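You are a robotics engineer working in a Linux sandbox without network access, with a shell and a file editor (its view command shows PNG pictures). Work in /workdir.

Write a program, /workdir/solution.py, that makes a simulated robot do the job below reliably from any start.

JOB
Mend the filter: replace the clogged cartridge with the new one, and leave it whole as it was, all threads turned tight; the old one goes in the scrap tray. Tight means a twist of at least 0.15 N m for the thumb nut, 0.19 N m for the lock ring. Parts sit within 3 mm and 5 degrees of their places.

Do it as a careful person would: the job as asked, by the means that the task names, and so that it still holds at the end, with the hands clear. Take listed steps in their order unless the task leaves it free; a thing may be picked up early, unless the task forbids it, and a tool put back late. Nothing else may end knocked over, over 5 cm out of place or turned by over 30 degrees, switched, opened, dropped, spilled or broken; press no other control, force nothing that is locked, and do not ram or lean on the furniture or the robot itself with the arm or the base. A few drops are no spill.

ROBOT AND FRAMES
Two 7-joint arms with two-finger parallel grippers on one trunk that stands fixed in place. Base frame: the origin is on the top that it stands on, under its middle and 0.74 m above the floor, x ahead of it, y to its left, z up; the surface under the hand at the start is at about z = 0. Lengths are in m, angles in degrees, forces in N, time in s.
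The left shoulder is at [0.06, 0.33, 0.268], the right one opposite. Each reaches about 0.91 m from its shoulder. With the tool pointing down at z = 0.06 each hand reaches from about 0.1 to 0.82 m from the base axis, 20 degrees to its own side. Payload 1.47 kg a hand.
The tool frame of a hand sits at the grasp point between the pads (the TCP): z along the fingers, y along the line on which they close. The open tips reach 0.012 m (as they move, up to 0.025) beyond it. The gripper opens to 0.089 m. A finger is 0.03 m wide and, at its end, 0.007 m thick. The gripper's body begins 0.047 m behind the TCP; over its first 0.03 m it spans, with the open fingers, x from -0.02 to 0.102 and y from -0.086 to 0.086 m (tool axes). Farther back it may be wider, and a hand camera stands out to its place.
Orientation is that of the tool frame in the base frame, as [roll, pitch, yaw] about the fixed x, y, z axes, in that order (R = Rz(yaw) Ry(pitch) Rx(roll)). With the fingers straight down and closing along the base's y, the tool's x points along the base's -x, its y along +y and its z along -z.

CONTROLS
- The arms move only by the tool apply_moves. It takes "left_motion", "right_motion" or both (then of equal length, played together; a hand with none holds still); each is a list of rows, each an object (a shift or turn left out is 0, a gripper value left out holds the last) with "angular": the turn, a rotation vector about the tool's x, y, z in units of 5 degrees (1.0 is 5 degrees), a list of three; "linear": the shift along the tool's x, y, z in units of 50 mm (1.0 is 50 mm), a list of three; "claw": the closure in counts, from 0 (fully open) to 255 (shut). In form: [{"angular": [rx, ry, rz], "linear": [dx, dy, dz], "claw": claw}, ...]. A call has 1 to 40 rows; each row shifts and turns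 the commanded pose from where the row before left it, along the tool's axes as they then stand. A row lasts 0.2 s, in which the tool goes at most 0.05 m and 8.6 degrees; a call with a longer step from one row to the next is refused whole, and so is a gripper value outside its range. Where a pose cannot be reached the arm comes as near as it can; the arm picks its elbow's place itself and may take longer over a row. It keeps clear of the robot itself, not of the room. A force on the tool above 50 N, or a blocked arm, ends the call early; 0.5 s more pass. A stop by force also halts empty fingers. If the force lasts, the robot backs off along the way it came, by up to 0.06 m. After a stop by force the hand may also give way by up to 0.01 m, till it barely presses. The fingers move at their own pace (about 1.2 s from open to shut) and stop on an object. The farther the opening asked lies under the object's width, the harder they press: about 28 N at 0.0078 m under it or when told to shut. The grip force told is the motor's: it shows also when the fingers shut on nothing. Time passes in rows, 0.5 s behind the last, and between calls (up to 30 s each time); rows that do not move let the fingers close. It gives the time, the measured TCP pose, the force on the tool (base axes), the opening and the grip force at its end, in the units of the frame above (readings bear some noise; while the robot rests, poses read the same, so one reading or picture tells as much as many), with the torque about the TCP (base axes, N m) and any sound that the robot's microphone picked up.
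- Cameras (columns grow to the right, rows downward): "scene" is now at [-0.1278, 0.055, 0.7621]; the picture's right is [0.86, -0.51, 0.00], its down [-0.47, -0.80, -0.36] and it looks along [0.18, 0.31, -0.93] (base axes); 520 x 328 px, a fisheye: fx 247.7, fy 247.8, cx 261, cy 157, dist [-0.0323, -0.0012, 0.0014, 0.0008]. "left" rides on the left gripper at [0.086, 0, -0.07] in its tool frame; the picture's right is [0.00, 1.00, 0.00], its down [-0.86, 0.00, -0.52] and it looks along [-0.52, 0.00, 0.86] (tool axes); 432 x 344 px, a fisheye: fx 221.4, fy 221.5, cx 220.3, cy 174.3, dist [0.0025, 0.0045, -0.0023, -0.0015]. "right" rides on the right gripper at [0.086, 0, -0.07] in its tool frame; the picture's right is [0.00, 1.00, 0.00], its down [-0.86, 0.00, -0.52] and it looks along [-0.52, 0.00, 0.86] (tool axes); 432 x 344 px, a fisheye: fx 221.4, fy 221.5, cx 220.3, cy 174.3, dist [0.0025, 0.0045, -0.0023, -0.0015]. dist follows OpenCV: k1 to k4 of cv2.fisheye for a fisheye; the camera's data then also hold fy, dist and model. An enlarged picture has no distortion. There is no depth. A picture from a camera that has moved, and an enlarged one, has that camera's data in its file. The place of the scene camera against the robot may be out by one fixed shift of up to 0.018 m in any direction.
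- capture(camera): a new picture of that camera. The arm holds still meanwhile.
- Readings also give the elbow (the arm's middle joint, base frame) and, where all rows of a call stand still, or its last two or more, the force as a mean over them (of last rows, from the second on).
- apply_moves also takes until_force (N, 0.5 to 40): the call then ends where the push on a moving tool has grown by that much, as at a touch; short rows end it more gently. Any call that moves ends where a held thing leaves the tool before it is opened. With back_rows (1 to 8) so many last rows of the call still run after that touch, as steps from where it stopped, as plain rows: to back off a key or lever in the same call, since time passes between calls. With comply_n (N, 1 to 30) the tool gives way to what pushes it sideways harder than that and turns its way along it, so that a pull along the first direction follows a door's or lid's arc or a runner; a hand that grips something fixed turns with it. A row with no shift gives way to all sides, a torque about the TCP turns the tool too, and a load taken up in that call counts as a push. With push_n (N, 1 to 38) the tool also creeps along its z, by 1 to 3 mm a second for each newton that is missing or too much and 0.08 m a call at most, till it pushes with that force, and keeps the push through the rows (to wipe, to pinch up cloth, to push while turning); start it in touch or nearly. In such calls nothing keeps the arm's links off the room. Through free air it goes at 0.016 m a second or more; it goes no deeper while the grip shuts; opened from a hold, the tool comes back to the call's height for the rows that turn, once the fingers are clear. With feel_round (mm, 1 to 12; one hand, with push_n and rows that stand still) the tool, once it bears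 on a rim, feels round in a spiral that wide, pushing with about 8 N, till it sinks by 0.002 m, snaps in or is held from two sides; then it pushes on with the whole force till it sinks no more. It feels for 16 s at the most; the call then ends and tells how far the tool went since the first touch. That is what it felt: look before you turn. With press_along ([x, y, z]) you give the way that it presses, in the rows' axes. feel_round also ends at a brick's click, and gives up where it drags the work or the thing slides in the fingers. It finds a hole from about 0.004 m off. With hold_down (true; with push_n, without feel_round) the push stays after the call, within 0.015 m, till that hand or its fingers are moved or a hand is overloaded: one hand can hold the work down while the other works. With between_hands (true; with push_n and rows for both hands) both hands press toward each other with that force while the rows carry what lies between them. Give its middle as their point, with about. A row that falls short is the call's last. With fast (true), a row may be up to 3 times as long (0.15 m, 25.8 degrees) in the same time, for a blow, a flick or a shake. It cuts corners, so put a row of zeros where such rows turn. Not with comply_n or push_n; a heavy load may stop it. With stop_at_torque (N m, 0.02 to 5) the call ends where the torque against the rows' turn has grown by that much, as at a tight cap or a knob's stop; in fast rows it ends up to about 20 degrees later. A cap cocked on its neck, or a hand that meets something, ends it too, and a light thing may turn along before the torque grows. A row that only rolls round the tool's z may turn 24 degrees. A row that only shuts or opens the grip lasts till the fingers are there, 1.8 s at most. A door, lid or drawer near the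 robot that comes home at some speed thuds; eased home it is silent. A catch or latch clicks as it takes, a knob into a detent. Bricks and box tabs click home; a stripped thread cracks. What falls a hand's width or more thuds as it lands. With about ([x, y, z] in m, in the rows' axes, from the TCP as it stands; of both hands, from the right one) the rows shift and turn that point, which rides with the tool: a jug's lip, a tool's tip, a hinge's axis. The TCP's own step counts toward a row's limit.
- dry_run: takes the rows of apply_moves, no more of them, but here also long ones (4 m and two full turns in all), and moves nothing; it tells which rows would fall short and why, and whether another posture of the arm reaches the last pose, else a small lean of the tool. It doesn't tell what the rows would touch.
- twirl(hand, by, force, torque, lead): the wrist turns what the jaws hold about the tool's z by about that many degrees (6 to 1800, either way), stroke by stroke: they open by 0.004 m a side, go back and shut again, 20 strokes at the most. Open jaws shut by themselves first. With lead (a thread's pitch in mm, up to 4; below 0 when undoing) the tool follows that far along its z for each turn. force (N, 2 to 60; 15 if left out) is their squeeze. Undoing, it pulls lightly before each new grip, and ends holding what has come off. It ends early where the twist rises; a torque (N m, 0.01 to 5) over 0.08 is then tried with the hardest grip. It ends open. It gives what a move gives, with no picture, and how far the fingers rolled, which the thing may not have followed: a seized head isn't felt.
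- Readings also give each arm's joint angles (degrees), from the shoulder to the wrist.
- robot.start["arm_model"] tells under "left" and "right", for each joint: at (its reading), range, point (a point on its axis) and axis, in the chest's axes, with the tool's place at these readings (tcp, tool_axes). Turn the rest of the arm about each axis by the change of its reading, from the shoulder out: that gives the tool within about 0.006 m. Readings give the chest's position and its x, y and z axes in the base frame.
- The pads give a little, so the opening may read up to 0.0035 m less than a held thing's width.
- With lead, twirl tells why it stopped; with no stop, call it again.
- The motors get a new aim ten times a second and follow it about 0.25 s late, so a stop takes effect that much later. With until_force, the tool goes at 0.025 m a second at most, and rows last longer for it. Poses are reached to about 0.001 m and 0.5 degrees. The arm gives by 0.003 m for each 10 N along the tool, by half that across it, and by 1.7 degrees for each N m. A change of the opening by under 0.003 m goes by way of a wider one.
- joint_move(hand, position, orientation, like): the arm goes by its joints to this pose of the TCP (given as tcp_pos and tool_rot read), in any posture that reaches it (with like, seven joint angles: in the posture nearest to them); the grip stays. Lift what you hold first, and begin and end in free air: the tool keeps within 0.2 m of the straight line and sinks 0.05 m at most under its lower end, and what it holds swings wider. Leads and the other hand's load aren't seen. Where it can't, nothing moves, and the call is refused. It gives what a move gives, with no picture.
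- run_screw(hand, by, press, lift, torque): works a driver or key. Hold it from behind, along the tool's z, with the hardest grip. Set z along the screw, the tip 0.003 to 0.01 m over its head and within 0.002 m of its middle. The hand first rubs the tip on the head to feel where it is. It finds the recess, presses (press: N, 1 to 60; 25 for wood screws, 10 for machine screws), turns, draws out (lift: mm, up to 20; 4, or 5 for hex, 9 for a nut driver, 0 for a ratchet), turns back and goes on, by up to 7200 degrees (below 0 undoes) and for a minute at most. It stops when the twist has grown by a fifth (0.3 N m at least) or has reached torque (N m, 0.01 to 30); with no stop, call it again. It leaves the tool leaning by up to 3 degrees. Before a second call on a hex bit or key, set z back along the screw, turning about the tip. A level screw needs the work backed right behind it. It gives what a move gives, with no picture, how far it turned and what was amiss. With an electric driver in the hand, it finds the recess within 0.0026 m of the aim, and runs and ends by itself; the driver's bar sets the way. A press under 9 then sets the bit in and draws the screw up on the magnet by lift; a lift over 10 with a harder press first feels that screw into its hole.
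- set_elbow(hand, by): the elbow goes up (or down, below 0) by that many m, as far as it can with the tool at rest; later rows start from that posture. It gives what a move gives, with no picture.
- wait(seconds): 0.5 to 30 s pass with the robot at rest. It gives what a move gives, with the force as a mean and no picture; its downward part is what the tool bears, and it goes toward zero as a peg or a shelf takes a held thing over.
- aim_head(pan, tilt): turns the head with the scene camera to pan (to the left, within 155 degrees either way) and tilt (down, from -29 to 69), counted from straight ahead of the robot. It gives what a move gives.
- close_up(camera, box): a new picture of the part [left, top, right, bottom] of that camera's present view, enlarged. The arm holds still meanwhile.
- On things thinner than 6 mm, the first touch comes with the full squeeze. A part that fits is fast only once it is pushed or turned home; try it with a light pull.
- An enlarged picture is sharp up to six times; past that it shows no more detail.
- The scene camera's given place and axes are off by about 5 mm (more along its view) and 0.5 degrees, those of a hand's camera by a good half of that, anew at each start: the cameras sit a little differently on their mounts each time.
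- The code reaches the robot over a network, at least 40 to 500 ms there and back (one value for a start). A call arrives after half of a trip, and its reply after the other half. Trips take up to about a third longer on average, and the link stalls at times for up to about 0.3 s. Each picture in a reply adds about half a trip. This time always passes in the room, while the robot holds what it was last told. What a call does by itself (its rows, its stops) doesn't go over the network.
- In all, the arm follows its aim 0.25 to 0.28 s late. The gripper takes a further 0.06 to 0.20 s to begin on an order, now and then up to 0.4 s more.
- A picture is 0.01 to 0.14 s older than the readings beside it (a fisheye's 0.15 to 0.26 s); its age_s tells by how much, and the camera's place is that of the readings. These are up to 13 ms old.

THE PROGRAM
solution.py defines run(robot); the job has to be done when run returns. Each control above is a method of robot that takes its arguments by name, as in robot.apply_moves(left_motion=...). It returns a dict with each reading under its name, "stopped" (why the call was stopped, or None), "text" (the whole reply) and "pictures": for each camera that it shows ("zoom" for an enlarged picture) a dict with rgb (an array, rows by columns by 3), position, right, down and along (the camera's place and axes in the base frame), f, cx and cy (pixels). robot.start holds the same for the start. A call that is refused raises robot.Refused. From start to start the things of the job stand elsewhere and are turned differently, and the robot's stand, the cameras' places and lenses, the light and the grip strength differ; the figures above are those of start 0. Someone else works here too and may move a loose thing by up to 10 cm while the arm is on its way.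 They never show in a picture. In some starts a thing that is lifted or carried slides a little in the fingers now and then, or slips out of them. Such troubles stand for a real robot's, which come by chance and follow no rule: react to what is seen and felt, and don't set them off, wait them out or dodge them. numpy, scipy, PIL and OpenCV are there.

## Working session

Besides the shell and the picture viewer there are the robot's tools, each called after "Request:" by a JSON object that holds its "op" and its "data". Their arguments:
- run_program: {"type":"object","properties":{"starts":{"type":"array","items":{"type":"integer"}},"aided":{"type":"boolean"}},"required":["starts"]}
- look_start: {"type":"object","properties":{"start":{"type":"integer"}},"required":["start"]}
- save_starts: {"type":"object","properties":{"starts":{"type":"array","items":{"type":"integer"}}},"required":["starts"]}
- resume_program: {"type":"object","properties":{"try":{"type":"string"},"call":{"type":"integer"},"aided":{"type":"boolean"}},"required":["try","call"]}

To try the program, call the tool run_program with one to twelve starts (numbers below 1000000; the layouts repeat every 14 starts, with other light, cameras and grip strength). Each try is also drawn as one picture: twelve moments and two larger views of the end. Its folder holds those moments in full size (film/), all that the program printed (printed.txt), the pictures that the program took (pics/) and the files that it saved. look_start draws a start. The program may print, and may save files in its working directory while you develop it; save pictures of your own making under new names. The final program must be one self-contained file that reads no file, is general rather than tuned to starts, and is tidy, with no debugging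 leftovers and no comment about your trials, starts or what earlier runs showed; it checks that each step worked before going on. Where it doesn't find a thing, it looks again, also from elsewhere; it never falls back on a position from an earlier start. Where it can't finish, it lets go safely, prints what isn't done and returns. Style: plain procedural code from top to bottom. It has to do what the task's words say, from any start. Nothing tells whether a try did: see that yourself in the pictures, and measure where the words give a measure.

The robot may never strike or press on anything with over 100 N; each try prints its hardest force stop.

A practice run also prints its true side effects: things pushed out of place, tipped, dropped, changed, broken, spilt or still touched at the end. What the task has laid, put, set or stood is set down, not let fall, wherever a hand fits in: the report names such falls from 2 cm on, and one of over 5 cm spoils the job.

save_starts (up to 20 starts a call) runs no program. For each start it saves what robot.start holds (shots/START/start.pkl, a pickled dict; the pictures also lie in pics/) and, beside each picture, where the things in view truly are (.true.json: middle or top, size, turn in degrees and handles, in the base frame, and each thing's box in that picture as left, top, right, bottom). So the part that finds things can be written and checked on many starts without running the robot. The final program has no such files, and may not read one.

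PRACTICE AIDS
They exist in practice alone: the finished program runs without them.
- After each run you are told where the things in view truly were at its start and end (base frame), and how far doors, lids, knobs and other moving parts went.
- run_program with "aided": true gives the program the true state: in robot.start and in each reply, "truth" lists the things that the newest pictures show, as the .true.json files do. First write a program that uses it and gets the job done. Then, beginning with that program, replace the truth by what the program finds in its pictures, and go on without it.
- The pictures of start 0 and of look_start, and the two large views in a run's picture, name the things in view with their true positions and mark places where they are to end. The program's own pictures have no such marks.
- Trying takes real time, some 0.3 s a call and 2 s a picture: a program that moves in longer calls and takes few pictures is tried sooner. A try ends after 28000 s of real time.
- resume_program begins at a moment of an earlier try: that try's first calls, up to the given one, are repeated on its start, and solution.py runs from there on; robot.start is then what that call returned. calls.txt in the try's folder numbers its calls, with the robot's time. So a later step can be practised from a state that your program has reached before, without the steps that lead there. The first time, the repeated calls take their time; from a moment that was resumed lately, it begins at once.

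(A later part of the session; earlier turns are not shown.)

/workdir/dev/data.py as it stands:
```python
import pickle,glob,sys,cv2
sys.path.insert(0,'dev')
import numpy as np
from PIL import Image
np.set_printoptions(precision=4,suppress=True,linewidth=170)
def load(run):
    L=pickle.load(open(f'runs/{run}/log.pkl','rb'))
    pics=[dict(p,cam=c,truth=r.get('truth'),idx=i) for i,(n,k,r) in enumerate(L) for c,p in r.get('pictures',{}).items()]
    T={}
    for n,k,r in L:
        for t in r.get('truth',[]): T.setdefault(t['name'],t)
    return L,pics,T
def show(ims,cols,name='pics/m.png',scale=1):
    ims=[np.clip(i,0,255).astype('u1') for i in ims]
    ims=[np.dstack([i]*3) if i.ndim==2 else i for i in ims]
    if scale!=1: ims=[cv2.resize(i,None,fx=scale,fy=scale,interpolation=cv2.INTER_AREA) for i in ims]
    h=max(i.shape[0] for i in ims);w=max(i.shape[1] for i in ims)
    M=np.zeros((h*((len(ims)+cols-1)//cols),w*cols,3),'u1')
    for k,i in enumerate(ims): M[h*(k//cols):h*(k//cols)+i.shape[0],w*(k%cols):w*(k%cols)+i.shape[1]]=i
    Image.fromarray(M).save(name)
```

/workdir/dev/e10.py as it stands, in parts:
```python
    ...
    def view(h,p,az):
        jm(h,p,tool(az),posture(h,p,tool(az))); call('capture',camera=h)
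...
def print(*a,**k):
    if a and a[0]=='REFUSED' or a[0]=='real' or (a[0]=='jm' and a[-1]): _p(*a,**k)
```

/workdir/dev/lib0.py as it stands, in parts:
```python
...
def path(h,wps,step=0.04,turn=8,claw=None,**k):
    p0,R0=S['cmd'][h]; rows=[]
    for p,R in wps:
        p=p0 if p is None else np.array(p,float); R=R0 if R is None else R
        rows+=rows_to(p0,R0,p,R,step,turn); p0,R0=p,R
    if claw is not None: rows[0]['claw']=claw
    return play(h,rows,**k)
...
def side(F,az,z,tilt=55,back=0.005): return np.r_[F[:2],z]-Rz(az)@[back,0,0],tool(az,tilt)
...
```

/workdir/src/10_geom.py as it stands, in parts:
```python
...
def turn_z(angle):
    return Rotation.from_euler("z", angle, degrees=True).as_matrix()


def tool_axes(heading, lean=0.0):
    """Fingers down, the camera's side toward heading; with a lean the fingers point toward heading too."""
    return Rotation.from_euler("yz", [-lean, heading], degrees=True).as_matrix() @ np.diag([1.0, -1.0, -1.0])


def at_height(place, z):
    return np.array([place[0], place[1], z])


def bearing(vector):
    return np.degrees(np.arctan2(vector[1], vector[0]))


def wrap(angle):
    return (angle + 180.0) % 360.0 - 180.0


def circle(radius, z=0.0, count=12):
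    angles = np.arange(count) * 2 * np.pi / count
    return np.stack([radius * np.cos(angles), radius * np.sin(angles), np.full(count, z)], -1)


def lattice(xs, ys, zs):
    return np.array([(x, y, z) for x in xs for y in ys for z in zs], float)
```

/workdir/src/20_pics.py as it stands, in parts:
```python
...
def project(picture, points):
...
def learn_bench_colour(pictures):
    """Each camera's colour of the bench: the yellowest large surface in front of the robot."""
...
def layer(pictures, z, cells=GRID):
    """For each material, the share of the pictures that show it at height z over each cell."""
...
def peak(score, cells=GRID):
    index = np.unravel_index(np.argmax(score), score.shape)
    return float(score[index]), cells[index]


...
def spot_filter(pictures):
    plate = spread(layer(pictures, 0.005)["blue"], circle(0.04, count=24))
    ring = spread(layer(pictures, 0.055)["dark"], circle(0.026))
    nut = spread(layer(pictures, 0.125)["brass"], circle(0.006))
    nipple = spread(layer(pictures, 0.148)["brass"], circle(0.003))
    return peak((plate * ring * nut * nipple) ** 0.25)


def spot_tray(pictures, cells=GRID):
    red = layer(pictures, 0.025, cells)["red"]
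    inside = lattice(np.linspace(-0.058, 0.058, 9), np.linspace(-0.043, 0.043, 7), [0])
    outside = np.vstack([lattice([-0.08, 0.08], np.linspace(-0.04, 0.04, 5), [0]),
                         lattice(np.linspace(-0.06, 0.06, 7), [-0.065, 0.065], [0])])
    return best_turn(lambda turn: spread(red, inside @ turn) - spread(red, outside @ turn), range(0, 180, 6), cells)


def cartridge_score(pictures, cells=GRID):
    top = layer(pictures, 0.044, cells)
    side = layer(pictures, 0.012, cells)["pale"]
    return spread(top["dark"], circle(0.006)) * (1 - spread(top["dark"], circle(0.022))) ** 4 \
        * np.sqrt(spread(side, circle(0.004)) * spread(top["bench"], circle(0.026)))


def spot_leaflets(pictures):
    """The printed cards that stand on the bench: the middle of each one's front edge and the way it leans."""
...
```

View /workdir/pics/m.png

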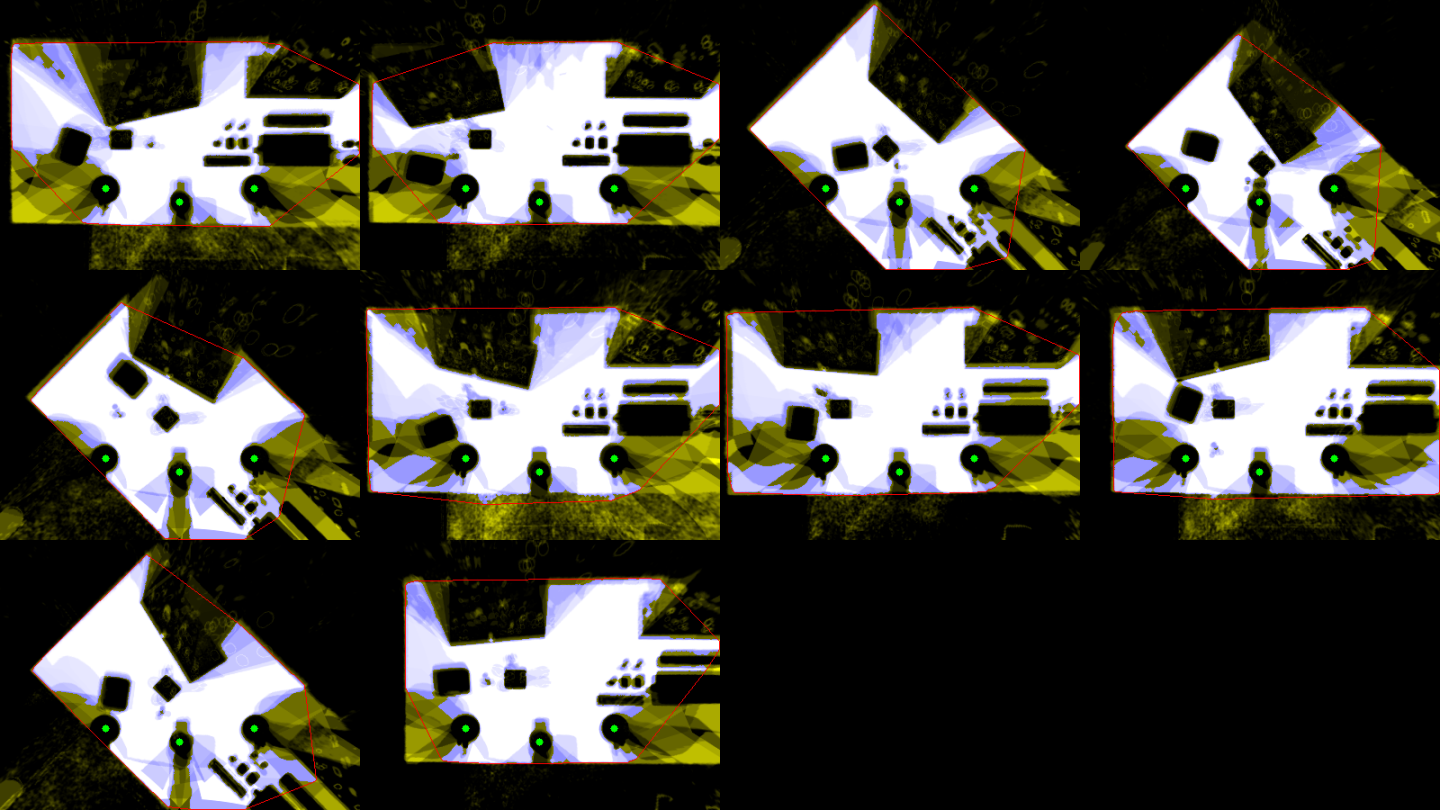

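```bash
cd /workdir && cat > src/30_robot.py <<'EOF'


# ---------------------------------------------------------------- readings and plain moves

def call(control, **arguments):
    reply = getattr(state["robot"], control)(**arguments)
    state["readings"].update(reply)
    return reply


def reading(hand, name):
    return np.array(state["readings"][f"{hand}_{name}"], float)


def pose(hand):
    return reading(hand, "tcp_pos"), Rotation.from_euler("xyz", reading(hand, "tool_rot"), degrees=True).as_matrix()


def anchor(hand, share=1.0):
    """Draw the program's idea of the commanded pose toward the measured one, less the arm's give."""
    place, axes = pose(hand)
    place = place - axes @ (GIVE * (reading(hand, "ft_force") @ axes))
    aim, aim_axes = state["aim"].get(hand, (place, axes))
    swing = Rotation.from_matrix(aim_axes.T @ axes).as_rotvec()
    state["aim"][hand] = aim + share * (place - aim), aim_axes @ Rotation.from_rotvec(share * swing).as_matrix()


def play(hand, rows, **options):
    for first in range(0, len(rows), 40):
        reply = call("apply_moves", **{f"{hand}_motion": rows[first:first + 40]}, **options)
        if reply["stopped"]:
            break
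    return reply


def move(hand, poses, step=0.03, turn=8.0, **options):
    """Go in straight lines through the poses; gives the reason if the move was stopped."""
    place, axes = state["aim"][hand]
    rows = []
    for goal, goal_axes in poses:
        swing = Rotation.from_matrix(axes.T @ goal_axes).as_rotvec(degrees=True)
        count = int(max(np.linalg.norm(goal - place) / step, np.linalg.norm(swing) / turn)) + 1
        for _ in range(count):
            rows.append({"linear": ((goal - place) @ axes / count / 0.05).tolist(), "angular": (swing / count / 5).tolist()})
            axes = axes @ Rotation.from_rotvec(swing / count, degrees=True).as_matrix()
        place = goal
    reply = play(hand, rows, **options)
    state["aim"][hand] = place, axes
    stopped = reply["stopped"] or ("out of reach" if "out of reach" in reply["text"] else None)
    anchor(hand, 1.0 if stopped else 0.55)
    return stopped


def move_to_height(hand, z, **options):
    place, axes = state["aim"][hand]
    return move(hand, [(at_height(place, z), axes)], **options)


def settle(hand, place, axes, **options):
    """Go to a pose and correct until the readings agree with it."""
    stopped = move(hand, [(place, axes)], **options)
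    for _ in range(4):
        error = pose(hand)[0] - place
        if stopped or (np.hypot(*error[:2]) < 0.0005 and abs(error[2]) < 0.001):
            break
        stopped = move(hand, [(place, axes)])
    return stopped


def set_opening(hand, width):
    play(hand, [{"claw": int(round(np.clip(1 - width / WIDEST, 0, 1) * 255))}])
    return float(reading(hand, "gripper_width"))


def holds(hand, width):
    return abs(reading(hand, "gripper_width") - width) < 0.0025 and reading(hand, "gripper_force") > 8


def labelled(picture, camera):
    picture = dict(picture, camera=camera)
    for name in ("position", "right", "down", "along"):
        picture[name] = np.array(picture[name], float)
    if camera in HANDS:
        picture["tool"] = pose(camera)[1]
        picture["position"] += picture["tool"] @ state["camera shift"][camera]
    return picture


def look(camera):
    return labelled(call("capture", camera=camera)["pictures"][camera], camera)


def look_closely(view, point, radius):
    """An enlarged picture of the ball around a point, from where the view was just taken."""
    middle = project(view, point)
    half = view["f"] * radius / np.linalg.norm(point - view["position"])
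    size = np.array(view["rgb"].shape[1::-1])
    low = np.clip(middle - half, 0, size - 40)
    box = [int(edge) for edge in (*low, *np.clip(middle + half, low + 40, size))]
    return labelled(call("close_up", camera=view["camera"], box=box)["pictures"]["zoom"], view["camera"])
EOF
cat > src/40_plan.py <<'EOF'


# ---------------------------------------------------------------- the arms and the room around them

def shoulder(hand):
    return state["arms"][hand]["point"][0] + state["chest"]


def arm_frames(hand, posture):
    """The tool's place and axes, and a point on each joint's axis with its direction."""
    arm = state["arms"][hand]
    turns = Rotation.from_rotvec(arm["axis"] * (posture - arm["at"])[:, None], degrees=True).as_matrix()
    rotation, shift, points, directions = np.eye(3), state["chest"], [], []
    for point, axis, turn in zip(arm["point"], arm["axis"], turns):
        points.append(rotation @ point + shift)
        directions.append(rotation @ axis)
        shift = shift + rotation @ (point - turn @ point)
        rotation = rotation @ turn
    return rotation @ arm["tcp"] + shift, rotation @ arm["tool_axes"].T, np.array(points), np.array(directions)


def solve(hand, place, axes, posture):
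    """The posture near the given one that puts the tool at a pose, or None."""
    limits = state["arms"][hand]["range"]
    for _ in range(25):
        now, now_axes, points, directions = arm_frames(hand, posture)
        error = np.r_[place - now, 0.3 * Rotation.from_matrix(axes @ now_axes.T).as_rotvec()]
        if np.linalg.norm(error) < 0.0005:
            return posture
        jacobian = np.hstack([np.cross(directions, now - points), 0.3 * directions]).T
        change = np.degrees(jacobian.T @ np.linalg.solve(jacobian @ jacobian.T + 1e-4 * np.eye(6), error))
        posture = np.clip(posture + change * min(1, 23 / abs(change).max()), limits[:, 0] + 5, limits[:, 1] - 5)
    return None


def natural_posture(hand, place, axes):
    """The posture with the elbow up and the arm turned toward the wrist."""
    spins = state["arms"][hand]["spin"]
    outward = bearing(place - 0.25 * axes[:, 2] - shoulder(hand))
    roll = wrap(bearing(axes[:, 1]) + 90 - outward)
    lean = np.degrees(np.arcsin(axes[:, 2] @ turn_z(outward)[:, 0]))
    return solve(hand, place, axes, np.array([outward * spins[0], -25 + 0.4 * lean, 0, 145, 0, 60 - 1.7 * lean, roll * spins[1]]))


def arm_balls(hand, posture):
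    """Balls that enclose the hand and the arm, as rows of x, y, z and radius."""
    place, axes, points, _ = arm_frames(hand, posture)
    bones = [points[1], points[3], points[5], place - 0.25 * axes[:, 2], place - 0.18 * axes[:, 2]]
    arm = np.vstack([np.linspace(start, end, 6)[1:] for start, end in zip(bones, bones[1:])])
    return np.vstack([np.c_[place + HAND_BALLS[:, :3] @ axes.T, HAND_BALLS[:, 3]], np.c_[arm, np.full(len(arm), 0.06)]])


def clearance(hand, posture, obstacles):
    if posture is None:
        return -1.0
    balls = arm_balls(hand, posture)
    return (obstacles.query(balls[:, :3], distance_upper_bound=0.2)[0] - balls[:, 3]).min()


def post(place, radius, top):
    return at_height(place, 0) + np.vstack([circle(radius, z) for z in np.arange(top, 0, -0.01)] + [[0, 0, top]])


def obstacles_for(hand, but=None):
    """Points on all that a hand has to keep clear of, but for the part that it handles."""
    other = HANDS[1 - HANDS.index(hand)]
    balls = arm_balls(other, reading(other, "joint angles"))
    points = [state["room"], post(shoulder(other), 0.065, 0.35), shoulder(other) + circle(0.13, count=24),
              *(balls[:, :3] + balls[:, 3:] * way for way in np.vstack([np.eye(3), -np.eye(3)]))]
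    if "tray" in state:
        place, yaw = state["tray"]
        rim = np.vstack([lattice([-0.063, 0.063], np.linspace(-0.048, 0.048, 11), [0.015, 0.035]),
                         lattice(np.linspace(-0.063, 0.063, 13), [-0.048, 0.048], [0.015, 0.035])])
        points.append(at_height(place, 0) + rim @ turn_z(yaw).T)
    if "filter" in state and but != "filter":
        points += [post(state["filter"], 0.045, 0.035), post(state["filter"], 0.015, 0.125)]
    points += [post(place, PARTS[name]["radius"], PARTS[name]["height"])
               for name, place in state["on bench"].items() if name != but]
    return cKDTree(np.vstack(points))


def map_room(pictures):
    """The free part of the bench, and points on the walls, the cards, the clutter and the camera's mast."""
    free = ndimage.binary_opening(layer(pictures, 0.0)["bench"] > 0.5, iterations=2)
    patches = ndimage.label(free)[0]
    state["free"] = free = patches == np.argmax(np.bincount(patches[free]))
    corners = cv2.boxPoints(cv2.minAreaRect(GRID[free].astype(np.float32)))
    edges = [np.linspace(start, end, 70) for start, end in zip(corners, np.roll(corners, 1, 0))]
    walled = sorted(edges, key=lambda edge: np.linalg.norm(edge, axis=1).min())[1:]
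    points = [np.c_[edge, np.full(len(edge), z)] for edge in walled for z in np.arange(0, 0.8, 0.025)]
    for score, place, yaw in spot_leaflets(pictures):
        if score > 0.6:
            card = lattice([0], np.linspace(-0.22, 0.22, 30), np.linspace(0, 0.27, 20))
            lean = np.outer(card[:, 2], [0.5, 0, 0])
            points.append(at_height(place, 0) + np.vstack([card + lean, card + [0.2, 0, 0] - lean / 2]) @ turn_z(yaw).T)
    clutter = GRID[::3, ::3][~ndimage.binary_dilation(free, iterations=2)[::3, ::3]]
    for place, radius in ((state["tray"][0], 0.11), (state["filter"], 0.08), (state["on bench"]["new cartridge"], 0.03)):
        clutter = clutter[np.linalg.norm(clutter - place[:2], axis=1) > radius]
    state["room"] = np.vstack([state["room"], *points, np.c_[clutter, np.full(len(clutter), 0.035)]])


def mast():
    pole = np.vstack([np.linspace([0, 0, 0], [0, 0, 0.1], 5), np.linspace([0, 0, 0.1], [-0.13, 0, 0.75], 30)])
    plate = lattice(np.linspace(-0.1, 0.075, 12), np.linspace(-0.026, 0.026, 4), [0.085, 0.1])
    return np.vstack([plate, post([0, 0], 0.045, 0.04), *(pole + offset for offset in circle(0.018, count=4))])


def grip_pose(foot, height, heading, lean):
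    """The pose that puts the pads' middle on the axis of an upright part."""
    axes = tool_axes(heading, lean)
    return foot + (height - PAD_MIDDLE) * UP - PAD_MIDDLE * axes[:, 2], axes


def plan_grip(hand, foot, height, but, leans=(0,), prefer=None):
    """The heading and lean with which a hand has most room to come down on a place, or None."""
    obstacles = obstacles_for(hand, but)
    prefer = bearing(pose(hand)[1][:, 1]) + 90 if prefer is None else prefer
    choices = []
    for lean in leans:
        for change in range(-180, 180, 15):
            place, axes = grip_pose(foot, height, prefer + change, lean)
            above = natural_posture(hand, place + 0.1 * UP, axes)
            if above is not None and abs(above[6]) < 150:
                room = min(clearance(hand, posture, obstacles) for posture in (above, solve(hand, place, axes, above)))
                if room > 0:
                    choices.append((min(room, 0.03) - abs(change) * 3e-5 - abs(lean) * 1.5e-3, prefer + change, lean))
    return max(choices)[1:] if choices else None


def ring_pose(heading, lean, z, back=0.005):
    return at_height(state["filter"], z) - turn_z(heading)[:, 0] * back, tool_axes(heading, lean)


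def ring_entry(heading, lean):
    return [ring_pose(heading, lean, 0.19, 0.07), ring_pose(heading, lean, 0.09, 0.06), ring_pose(heading, lean, RING_GRIP)]


def follow(hand, posture, poses, obstacles):
    """The postures along a path, as far as the arm goes smoothly and with room to spare."""
    postures = []
    for place, axes in poses:
        before, posture = posture, solve(hand, place, axes, posture)
        if clearance(hand, posture, obstacles) < 0.015 or abs(posture - before).max() > 25 or posture[1] < -60:
            break
        postures.append(posture)
    return postures


def plan_ring_strokes():
    """Ways to turn the ring, the best first: hand, lean, the middle heading and the stroke to each side of it."""
    plans = []
    for hand in HANDS:
        other = HANDS[1 - HANDS.index(hand)]
        obstacles = cKDTree(np.vstack([state["room"], post(shoulder(other), 0.065, 0.35), shoulder(other) + circle(0.13, count=24)]))
        outward = bearing(state["filter"] - shoulder(hand))
        for lean in (55, 65):
            for aside in range(-90, 91, 15):
                entry = ring_entry(outward + aside, lean)
                first = natural_posture(hand, *entry[0])
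                postures = [] if first is None else follow(hand, first, entry, obstacles)
                if len(postures) == len(entry):
                    sides = [follow(hand, postures[-1], [ring_pose(outward + aside + way * angle, lean, RING_GRIP)
                                                         for angle in range(10, 51, 10)], obstacles) for way in (-1, 1)]
                    count = min(map(len, sides))
                    if count:
                        sweep = np.array(sides[0][:count][::-1] + postures[-1:] + sides[1][:count])
                        merit = 10 * count - abs(np.diff(sweep, axis=0)).max() - abs(aside) / 15 - lean / 5
                        plans.append((merit, hand, lean, outward + aside, 10 * count - 5))
    return [plan[1:] for plan in sorted(plans, reverse=True)]


def plan_spot(hand, name):
    """A free place on the bench for a part, well apart from all else and in easy reach."""
    room = ndimage.distance_transform_edt(state["free"]) * CELL
    things = [(state["tray"][0], 0.085), (state["filter"], 0.06), *((place, 0.04) for place in state["on bench"].values())]
    for place, radius in things:
        room = np.minimum(room, np.linalg.norm(GRID - place[:2], axis=-1) - radius)
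    reach = np.linalg.norm(GRID - shoulder(hand)[:2], axis=-1)
    score = np.minimum(room, 0.07) - 0.1 * np.linalg.norm(GRID - state["filter"][:2], axis=-1)
    score[(room < 0.015 + PARTS[name]["radius"]) | (reach < 0.22) | (reach > 0.55)] = -1
    while score.max() > -1:
        spot = at_height(peak(score)[1], 0)
        if plan_grip(hand, spot, PARTS[name]["grip"], name):
            return spot
        score[np.linalg.norm(GRID - spot[:2], axis=-1) < 0.03] = -1
    raise RuntimeError(f"there is no free place for the {name}")
EOF
cat > src/00_head.py <<'EOF'
"""Replace the clogged cartridge of the air filter.

The lock ring is turned with a slanted grip from the side; the bowl, which carries the loose ring on its
flange, the thumb nut, the baffle disc and the cartridges are handled from above.
Lengths are in metres, angles in degrees, places in the base frame.
"""
import cv2
import numpy as np
from scipy import ndimage
from scipy.optimize import least_squares
from scipy.spatial import cKDTree
from scipy.spatial.transform import Rotation

HANDS = ("left", "right")
UP = np.array([0.0, 0.0, 1.0])

# The hand: its widest opening, the arm's give per newton, the pads' middle beyond the TCP and balls around it.
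WIDEST = 0.089
GIVE = np.array([0.00015, 0.00015, 0.0003])
PAD_MIDDLE = 0.012
HAND_BALLS = np.array(
    [(0, side * y, z, radius) for side in (-1, 1)
     for y, z, radius in ((0.025, 0.005, 0.016), (0.045, -0.025, 0.018), (0.066, -0.06, 0.022), (0.02, -0.08, 0.035))]
    + [(0.092, 0, -0.084, 0.021), (0.055, 0, -0.11, 0.018), (-0.038, 0, -0.1, 0.025), (0, 0, -0.135, 0.053)])

# The parts. Heights count from a part's foot, which lies at "seat" in the whole filter; "grip" is the TCP's height.
# In pictures a part is known by the outline of its "rims" (radius, height) in a "material", and by a
# "mark" (material, radius, height) on the side that faces the camera.
CARTRIDGE = {"width": 0.026, "radius": 0.013, "height": 0.044, "seat": 0.057, "grip": 0.043,
             "rims": ((0.013, 0.041), (0.013, 0.044)), "material": "dark"}
PARTS = {
    "bowl": {"width": 0.042, "radius": 0.029, "height": 0.103, "seat": 0.052, "grip": 0.073,
             "rims": ((0.005, 0.091), (0.005, 0.096), (0.003, 0.103)), "material": "brass", "mark": ("dark", 0.028, 0.01)},
    "thumb nut": {"width": 0.025, "radius": 0.013, "height": 0.015, "seat": 0.111, "grip": 0.0275,
                  "rims": ((0.0123, 0.0045), (0.0123, 0.0145)), "material": "brass", "mark": ("brass", 0.008, 0.015)},
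    "baffle disc": {"width": 0.032, "radius": 0.016, "height": 0.01, "seat": 0.101, "grip": 0.026,
                    "rims": ((0.016, 0.0003), (0.016, 0.0097)), "material": "red", "mark": ("red", 0.01, 0.01)},
    "old cartridge": dict(CARTRIDGE, mark=("brown", 0.012, 0.02)),
    "new cartridge": dict(CARTRIDGE, mark=("pale", 0.012, 0.02)),
}
ROD_TOP = 0.122
TRAY_FLOOR = 0.004

# The lock ring: its width, the TCP's height on the tight ring, the thread's pitch and its length in degrees.
RING_WIDTH = 0.0565
RING_GRIP = 0.068
RING_PITCH = 0.002
RING_THREAD = 1080

# The map of the bench.
CELL = 0.004
GRID = np.stack(np.meshgrid(np.arange(-0.3, 0.9, CELL), np.arange(-0.8, 0.8, CELL), indexing="ij"), -1)

# What the program knows at the moment: readings, aims, the map and the places of the things.
state = {}
EOF
cat > dev/t_plan.py <<'EOF'
import sys,time; sys.path.insert(0,'dev')
from data import *
for f in sorted(glob.glob('src/[0-4]*.py')): exec(open(f).read())
def setup(run):
    L,P,T=load(run[5:]); P=[dict(p,camera=p['cam']) for p in P if p['cam']!='zoom'][:13]
    st=L[0][2]; state.clear()
    state.update({'bench colour':{},'readings':dict(st),'chest':np.array(st['chest position']),'room':mast()})
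    state['arms']={h:{k:np.array(v,float) for k,v in m.items()} for h,m in st['arm_model'].items()}
    for a in state['arms'].values(): a['spin']=np.sign([a['axis'][0,2],-a['axis'][6]@a['tool_axes'][2]])
    for n,k,r in L: state['readings'].update(r)
    learn_bench_colour(P)
    state['filter']=at_height(spot_filter(P)[1],0); state['tray']=spot_tray(P)[1:]; state['on bench']={'new cartridge':at_height(peak(cartridge_score(P))[1],0)}
    map_room(P); return L,P,T
if __name__=='__main__':
  out=[]
  for run in sorted(glob.glob('runs/015_*')):
    setup(run); t=time.time()
    pl=plan_ring_strokes(); print(run[9:],state['filter'],round(time.time()-t,1))
    for h in HANDS:
        print('  ',h,[(l,round(a-bearing(state['filter']-shoulder(h))),s) for hh,l,a,s in pl if hh==h][:5])
    h,l,a,s=pl[0]; q=natural_posture(h,*ring_pose(a,l,RING_GRIP)); print('  ',h,q.round(),solve(h,*ring_pose(a-s,l,RING_GRIP),q).round(),solve(h,*ring_pose(a+s,l,RING_GRIP),q).round())
    h='left'; C=state['on bench']['new cartridge']
    g=plan_grip(h,C,0.043,'new cartridge',(0,-15,-25,-35)); print('   cart',C,g, g and natural_posture(h,*grip_pose(C,.043,*g)).round())
    Tr=at_height(state['tray'][0],.004); g=plan_grip(h,Tr,0.043,None); print('   tray',Tr,g, g and natural_posture(h,*grip_pose(Tr,.043,*g)).round())
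    for n in ('bowl','thumb nut','baffle disc'): state['on bench'][n]=plan_spot(h,n)
    im=np.dstack([state['free']*200]*3).astype('u1').copy()
    px=lambda p:(int((p[1]+.8)/CELL),int((p[0]+.3)/CELL))
    for p in state['room']:
        if p[2]>.04: cv2.circle(im,px(p),0,(255,0,0),-1)
    for n,p in state['on bench'].items(): cv2.circle(im,px(p),int(PARTS[n]['radius']/CELL),{'b':(0,0,255),'t':(200,150,0),'n':(0,160,0)}[n[0]],-1)
    out.append(im[::-1,::-1])
  show(out,4,scale=.9)
EOF
python dev/t_plan.py
```

```text
start0 [0.276 0.26  0.   ] 0.3
   left [(65, 90, 35), (55, 90, 25), (55, -75, 15), (55, 75, 15), (65, 75, 15)]
   right [(55, 30, 15), (55, 15, 15), (55, 0, 15), (65, 15, 15), (55, 45, 5)]
   left [ 59.  12.   2. 151. -43.  78. 167.] [ 66.  -2.   9. 171. -64.  69. 169.] [ 51.  22.  -5. 134. -24.  86. 168.]
   cart [0.256 0.124 0.   ] (np.float64(57.00017453301382), 0) [ 46. -12.   0. 166.  -0.  26. 103.]
   tray [0.248 0.456 0.004] None None
start1 [0.276 0.26  0.   ] 0.4
   left [(65, 90, 35), (55, 90, 25), (55, 75, 15), (55, -75, 15), (65, 75, 15)]
   right [(55, 30, 35), (55, 15, 25), (55, 45, 15), (65, 45, 15), (55, 0, 15)]
   left [ 59.  12.   2. 151. -43.  78. 168.] [ 66.  -1.   9. 171. -64.  69. 169.] [ 51.  22.  -5. 134. -24.  86. 168.]
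   cart [0.208 0.36  0.   ] (np.float64(-17.900000000000006), -25) [ -3. -19.   2. 171.  -9.  52. -12.]
   tray [0.144 0.484 0.004] None None
start10 [0.24 0.06 0.  ] 0.3
   left [(55, -90, 45), (55, -75, 45), (55, -60, 45), (65, -75, 35), (65, -90, 25)]
   right []
   left [  32.   13.   -5.  141.   50.   71. -157.] [  38.   28.    1.  116.   22.   87. -164.] [  33.   -6.   -4.  167.   93.   51. -156.]
   cart [0.16  0.012 0.   ] (np.float64(-11.600000000000009), 0) [ 72.  -3.   0. 157.  -0.  26.  61.]
   tray [0.204 0.208 0.004] None None
start11 [ 0.172 -0.012  0.   ] 0.2
   left [(55, -60, 15), (65, -60, 5)]
   right []
   left [  62.    6.  -18.  153.   78.   58. -154.] [  62.   12.  -18.  144.   65.   67. -155.] [  64.   -1.  -16.  161.   96.   50. -155.]
   cart [0.084 0.052 0.   ] (np.float64(62.5), 0) [ 85. -13.  -0. 167.  -0.  26. 148.]
   tray [0.244 0.252 0.004] None None
start12 [0.236 0.06  0.   ] 0.2
   left [(55, -75, 35), (55, -60, 35), (55, -90, 25), (65, -75, 25), (65, -60, 25)]
   right []
   left [  36.    7.  -11.  150.   62.   65. -156.] [  39.   21.   -7.  129.   38.   80. -160.] [  39.   -8.   -8.  169.  100.   48. -157.]
   cart [0.26  0.264 0.   ] (np.float64(33.199999999999996), -15) [ 13. -19.  -4. 171.  14.  40.  31.]
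   tray [0.404 0.216 0.004] (np.float64(-26.800000000000004), 0) [ 18.   1.   0. 151.  -0.  28.  -8.]
start18 [0.276 0.26  0.   ] 0.3
   left [(65, 90, 35), (55, 90, 25), (55, -90, 25), (65, -90, 25), (55, 75, 15)]
   right [(55, 30, 15), (55, 0, 15), (55, 45, 5), (55, 15, 5), (65, 15, 5)]
   left [ 59.  12.   2. 151. -43.  78. 168.] [ 66.  -1.   9. 171. -64.  69. 169.] [ 51.  22.  -5. 134. -24.  86. 168.]
   cart [0.272 0.152 0.   ] (np.float64(42.100174533013785), 0) [ 40. -13.  -0. 168.  -0.  26.  82.]
   tray [0.188 0.436 0.004] None None
start3 [0.28 0.26 0.  ] 0.4
   left [(65, 90, 35), (55, 90, 25), (55, -90, 25), (65, -90, 25), (55, 75, 15)]
   right [(55, 30, 35), (55, 15, 25), (55, 45, 25), (55, 60, 15), (55, 0, 15)]
   left [ 58.  12.   3. 150. -43.  78. 167.] [ 64.  -1.   9. 170. -65.  69. 169.] [ 50.  22.  -5. 133. -24.  86. 167.]
   cart [0.344 0.34  0.   ] (np.float64(27.0), 0) [ -2. -12.  -0. 166.  -0.  25.  25.]
   tray [0.22  0.416 0.004] None None
start5 [0.28 0.16 0.  ] 0.3
   left [(55, 90, 35), (55, 75, 25), (55, -75, 25), (65, -60, 15), (55, -90, 5)]
   right [(55, 60, 35), (55, 45, 35), (65, 45, 25), (55, 75, 15), (65, 60, 15)]
   left [ 66.   8.   5. 148. -47.  70. 160.] [ 68.  -8.   7. 169. -75.  57. 157.] [ 60.  19.  -0. 131. -26.  81. 164.]
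   cart [0.104 0.188 0.   ] (np.float64(-37.999650934504054), -25) [ 62. -21.  -2. 172.  11.  52.  14.]
   tray [0.3   0.32  0.004] (np.float64(52.000349065495946), 0) [  2. -23.  -0. 175.   0.  28.  54.]
start6 [0.24  0.056 0.   ] 0.2
   left [(55, -75, 45), (55, -60, 45), (65, -75, 35), (55, -90, 25), (65, -60, 25)]
   right []
   left [  36.    8.  -11.  149.   62.   65. -156.] [  40.   24.   -6.  123.   32.   84. -162.] [  42.  -11.   -5.  172.  117.   43. -160.]
   cart [0.132 0.076 0.   ] (np.float64(33.39999999999999), 0) [ 74. -16.   0. 170.  -0.  26. 108.]
   tray [0.216 0.276 0.004] None None
start8 [0.28  0.108 0.   ] 0.3
   left [(55, 90, 45), (55, -75, 25), (55, -60, 25), (65, -60, 25), (55, -90, 5)]
   right [(55, 60, 25), (55, 45, 25), (65, 45, 25), (55, 75, 15), (65, 60, 15)]
   left [ 71.  12.   5. 143. -49.  71. 158.] [ 70.  -8.   5. 169. -91.  52. 157.] [ 64.  26.  -1. 119. -22.  86. 164.]
   cart [0.268 0.228 0.   ] (np.float64(44.59999999999999), -15) [ 22. -18.  -6. 170.  20.  36.  45.]
   tray [0.268 0.376 0.004] None None
```

View /workdir/pics/m.png

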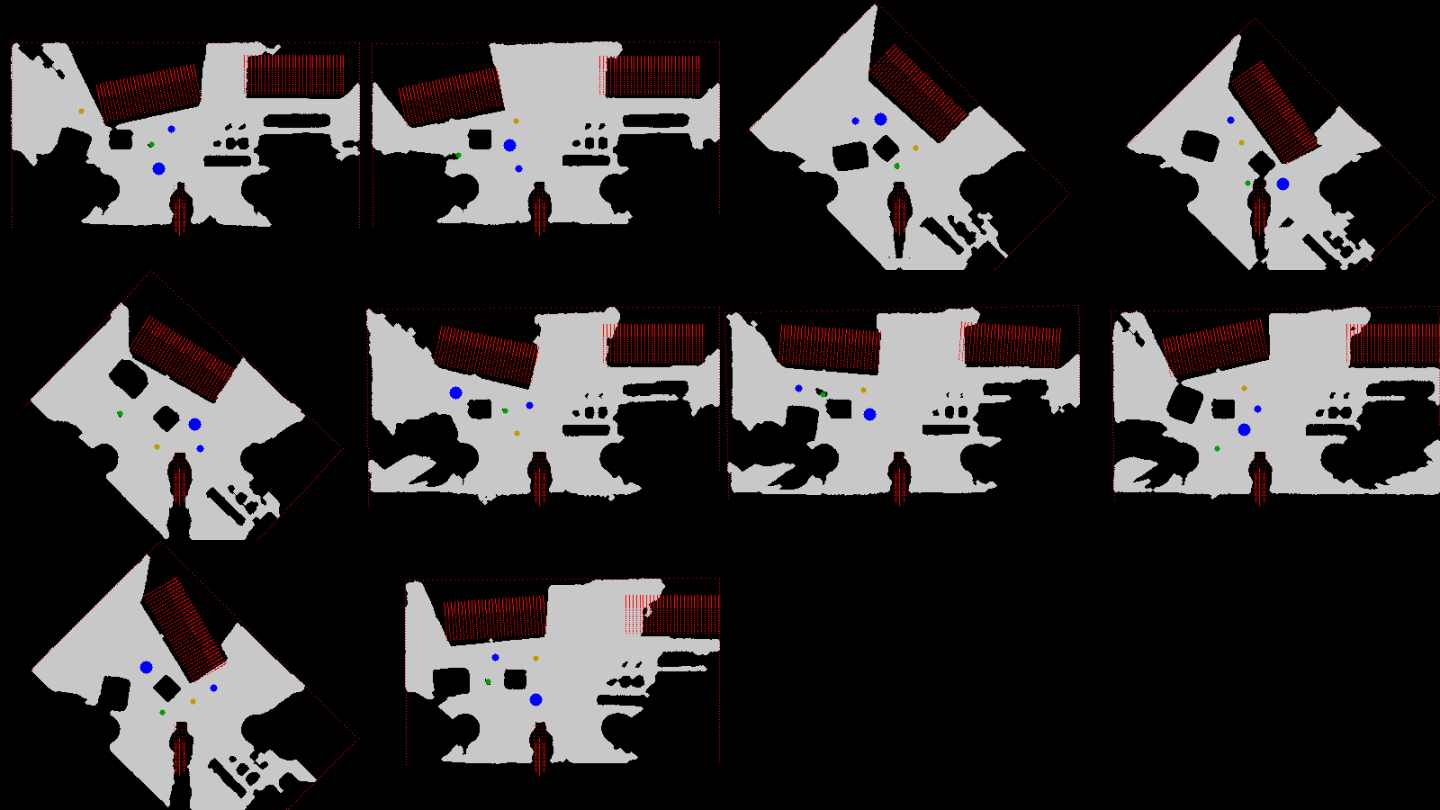

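```bash
cd /workdir && python - <<'EOF'
import re
s=open('src/40_plan.py').read()
a=s.index('def natural_posture'); b=s.index('def arm_balls')
s=s[:a]+'''def natural_posture(hand, place, axes, bend=1):
    """The posture with the elbow up, the arm turned toward the wrist and the wrist bent to the given side."""
    spins = state["arms"][hand]["spin"]
    seed = np.array([spins[0] * bearing(place - 0.25 * axes[:, 2] - shoulder(hand)), -15, 0, 150, 0, 0, 0])
    _, straight, _, directions = arm_frames(hand, seed)
    wrist = np.array([np.cross(directions[5], directions[4]), directions[5], directions[4]])
    angles = Rotation.from_matrix(wrist @ axes @ straight.T @ wrist.T).as_euler("ZYZ", degrees=True)
    seed[4:] = wrap(angles * [1, bend, np.sign(directions[4] @ directions[6])] + (bend < 0) * np.array([180, 0, 180]))
    return solve(hand, place, axes, seed)


'''+s[b:]
s=s.replace("limits[:, 0] + 5, limits[:, 1] - 5","limits[:, 0] + JOINT_MARGIN, limits[:, 1] - JOINT_MARGIN")
s=s.replace('''        for lean in (55, 65):
            for aside in range(-90, 91, 15):
                entry = ring_entry(outward + aside, lean)
                first = natural_posture(hand, *entry[0])''','''        for lean, bend in ((55, 1), (55, -1), (65, 1), (65, -1)):
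            for aside in range(-150, 151, 10):
                entry = ring_entry(outward + aside, lean)
                first = natural_posture(hand, *entry[0], bend)''')
s=s.replace(" - abs(aside) / 15 - lean / 5"," - lean / 5").replace("(merit, hand, lean, outward + aside, 10 * count - 5)","(merit, hand, lean, bend, outward + aside, 10 * count - 5)")
s=s.replace('''    return [ring_pose(heading, lean, 0.19, 0.07), ring_pose(heading, lean, 0.09, 0.06), ring_pose(heading, lean, RING_GRIP)]''',
'''    return [ring_pose(heading, lean, z, back) for z, back in ((0.19, 0.07), (0.14, 0.065), (0.09, 0.06), (RING_GRIP, 0.005))]''')
open('src/40_plan.py','w').write(s)
s=open('src/00_head.py').read()
s=s.replace("PAD_MIDDLE = 0.012\n","PAD_MIDDLE = 0.012\nJOINT_MARGIN = np.array([10, 10, 10, 4, 15, 8, 15])\n")
open('src/00_head.py','w').write(s)
s=open('dev/t_plan.py').read()
s=s.replace("[(l,round(a-bearing(state['filter']-shoulder(h))),s) for hh,l,a,s in","[(l*b,round(a-bearing(state['filter']-shoulder(h))),s) for hh,l,b,a,s in").replace("h,l,a,s=pl[0]; q=natural_posture(h,*ring_pose(a,l,RING_GRIP))","h,l,b,a,s=pl[0]; q=natural_posture(h,*ring_pose(a,l,RING_GRIP),b)").replace("g=plan_grip(h,Tr,0.043,None)","g=plan_grip(h,Tr,0.043,None,(0,-15,-25,-35))")
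s=s.replace("    for n in ('bowl'","    Fi=at_height(state['filter'],.057); g=plan_grip(h,Fi,.043,'filter');print('   filt',g, g and natural_posture(h,*grip_pose(Fi,.043,*g)).round())\n    for n in ('bowl'")
open('dev/t_plan.py','w').write(s)
EOF
python dev/t_plan.py
```

```text
start0 [0.276 0.26  0.   ] 1.3
   left [(-55, 80, 35), (-55, 90, 25), (-55, -70, 25), (-55, 100, 15), (-55, -80, 15)]
   right [(55, 30, 15), (-55, 0, 15), (55, 40, 5), (65, 40, 5), (55, -20, 5)]
   left [ 68.  34.   3. 142. 134. -59.  -3.] [ 90.  28.   5. 169. 109. -50.  20.] [ 53.  42.  -2. 121. 153. -69. -11.]
   cart [0.256 0.124 0.   ] (np.float64(57.00017453301382), 0) [ 46. -12.   0. 166.  -0.  26. 103.]
   tray [0.248 0.456 0.004] (np.float64(72.00017453301382), -15) [-41. -15.   1. 166.  12.  43.  22.]
   filt (np.float64(72.00017453301382), 0) [ 18. -41.   0. 174.   0.  47.  90.]
start1 [0.276 0.26  0.   ] 1.4
   left [(-55, 80, 35), (-55, 90, 25), (-55, 100, 15), (-55, -60, 15), (-55, -70, 5)]
   right [(55, 40, 25), (-55, 20, 25), (55, 50, 15), (55, 60, 5), (55, 30, 15)]
   left [ 68.  34.   3. 142. 134. -59.  -3.] [ 90.  28.   5. 169. 109. -50.  21.] [ 53.  42.  -2. 121. 153. -69. -11.]
   cart [0.208 0.36  0.   ] (np.float64(-17.900000000000006), -25) [ -0. -19.  -1. 171. -10.  52. -11.]
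   tray [0.144 0.484 0.004] (np.float64(12.099999999999994), -15) [-51. -29.  -1. 177. -14.  45. -28.]
   filt (np.float64(72.1), 0) [ 18. -41.   0. 174.  -0.  47.  90.]
start10 [0.24 0.06 0.  ] 1.1
   left [(55, -80, 45), (55, -70, 45), (55, -90, 35), (55, -60, 35), (-55, -70, 35)]
   right [(55, 120, 15), (55, 130, 5), (65, 130, 5), (-55, -20, 5)]
   left [  23.    9.    3.  147.   56.   66. -155.] [  29.   25.    8.  121.   25.   83. -159.] [  27.  -10.    7.  171.  108.   48. -157.]
   cart [0.16  0.012 0.   ] (np.float64(-11.600000000000009), 0) [ 72.  -3.   0. 157.  -0.  26.  61.]
   tray [0.204 0.208 0.004] (np.float64(18.39999999999999), -15) [ 29. -27.   1. 176.  17.  43.  34.]
   filt (np.float64(33.39999999999999), 0) [ 56. -15.   0. 156.  -0.  39.  90.]
start11 [ 0.172 -0.012  0.   ] 0.8
   left [(-55, -50, 25), (55, -60, 15), (55, -50, 15), (-55, -60, 15), (-65, -50, 15)]
   right []
   left [ 33.  32.  -5. 148. -93. -57.  -0.] [  38.   41.   -4.  124. -119.  -65.   15.] [ 33.  29.   4. 170. -50. -64. -19.]
   cart [0.084 0.052 0.   ] (np.float64(62.5), 0) [ 85. -13.  -0. 167.  -0.  26. 148.]
   tray [0.244 0.252 0.004] (np.float64(2.5), -15) [ 18. -20.   0. 170.   8.  44.  15.]
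   filt (np.float64(17.5), 0) [ 72.  -8.  -0. 150.  -0.  39.  89.]
start12 [0.236 0.06  0.   ] 1.1
   left [(55, -70, 45), (55, -80, 35), (55, -60, 35), (55, -90, 25), (55, -100, 15)]
   right [(55, 130, 5), (55, 40, 5), (-55, -20, 5), (-55, 20, 5), (-65, 20, 5)]
   left [  22.    5.    3.  153.   65.   62. -156.] [  26.   22.    7.  127.   31.   79. -158.] [  30.  -14.   11.  175.  126.   44. -159.]
   cart [0.26  0.264 0.   ] (np.float64(33.199999999999996), -15) [  9. -19.   1. 171.  16.  41.  30.]
   tray [0.404 0.216 0.004] (np.float64(-26.800000000000004), 0) [ 18.   1.  -0. 151.  -0.  28.  -8.]
   filt (np.float64(33.199999999999996), 0) [ 57. -16.  -0. 157.  -0.  39.  90.]
start18 [0.276 0.26  0.   ] 1.2
   left [(-55, 80, 35), (-55, 90, 25), (-55, -80, 25), (-55, -70, 25), (-65, -70, 25)]
   right [(55, 30, 15), (-55, 0, 15), (55, 40, 5), (55, 20, 5), (55, -20, 5)]
   left [ 68.  34.   3. 142. 134. -59.  -3.] [ 90.  28.   5. 169. 109. -50.  21.] [ 53.  42.  -2. 121. 153. -69. -11.]
   cart [0.272 0.152 0.   ] (np.float64(42.100174533013785), 0) [ 40. -13.  -0. 168.  -0.  26.  82.]
   tray [0.188 0.436 0.004] (np.float64(42.100174533013785), -15) [-40. -28.   0. 175.   1.  47.   1.]
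   filt (np.float64(72.10017453301379), 0) [ 18. -41.  -0. 174.  -0.  47.  90.]
start3 [0.28 0.26 0.  ] 1.4
   left [(-55, 80, 35), (-55, 90, 25), (-55, -80, 25), (-55, -70, 25), (-55, 100, 15)]
   right [(55, 50, 25), (55, 40, 25), (55, 60, 15), (55, 30, 15), (-55, 0, 15)]
   left [ 67.  34.   3. 141. 133. -59.  -3.] [ 89.  28.   5. 168. 108. -50.  20.] [ 52.  42.  -2. 120. 153. -70. -11.]
   cart [0.344 0.34  0.   ] (np.float64(27.0), 0) [ -2. -12.  -0. 166.  -0.  25.  25.]
   tray [0.22  0.416 0.004] (np.float64(72.0), -15) [-38. -27.   1. 175.  13.  45.  25.]
   filt (np.float64(72.0), 0) [ 18. -40.   0. 173.   0.  46.  90.]
start5 [0.28 0.16 0.  ] 1.3
   left [(55, 80, 25), (55, -70, 25), (55, 90, 15), (55, -80, 15), (55, -60, 15)]
   right [(55, 70, 25), (55, 60, 25), (55, 80, 15), (-55, 20, 25), (-55, 30, 25)]
   left [ 76.   4.  -3. 154. -54.  66. 158.] [ 77.  -8.  -2. 169. -75.  58. 157.] [ 73.  13.  -6. 140. -36.  74. 160.]
   cart [0.104 0.188 0.   ] (np.float64(-37.999650934504054), -25) [ 60. -21.   1. 172.  12.  52.  13.]
   tray [0.3   0.32  0.004] (np.float64(52.000349065495946), 0) [  2. -23.  -0. 175.   0.  29.  54.]
   filt (np.float64(52.000349065495946), 0) [ 38. -26.  -0. 165.   0.  41.  90.]
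start6 [0.24  0.056 0.   ] 1.1
   left [(55, -70, 45), (55, -80, 35), (55, -60, 35), (55, -90, 25), (-65, -60, 35)]
   right [(55, 130, 5), (-55, -20, 5)]
   left [  22.    6.    3.  152.   65.   62. -155.] [  27.   23.    7.  126.   31.   79. -158.] [  30.  -13.   11.  174.  126.   44. -159.]
   cart [0.132 0.076 0.   ] (np.float64(33.39999999999999), 0) [ 74. -16.   0. 170.   0.  26. 108.]
   tray [0.216 0.276 0.004] (np.float64(-41.60000000000001), -15) [ 25. -29.  -0. 176.  -6.  47. -12.]
   filt (np.float64(33.39999999999999), 0) [ 57. -15.   0. 156.   0.  39.  90.]
start8 [0.28  0.108 0.   ] 1.3
   left [(55, 80, 45), (55, 90, 25), (55, -70, 25), (55, -60, 25), (55, 100, 15)]
   right [(55, 60, 25), (-55, 20, 25), (-55, 30, 25), (-65, 20, 25), (-65, 30, 25)]
   left [ 80.   8.  -3. 149. -56.  66. 156.] [  76.  -12.   -7.  173. -107.   49.  157.] [ 74.  24.  -8. 124. -25.  82. 160.]
   cart [0.268 0.228 0.   ] (np.float64(44.59999999999999), 0) [ 26. -24.  -0. 177.   0.  28.  71.]
   tray [0.268 0.376 0.004] (np.float64(14.599999999999987), -15) [-13. -16.   0. 166.   1.  45.   1.]
   filt (np.float64(44.59999999999999), 0) [ 45. -18.  -0. 159.   0.  39.  90.]
```

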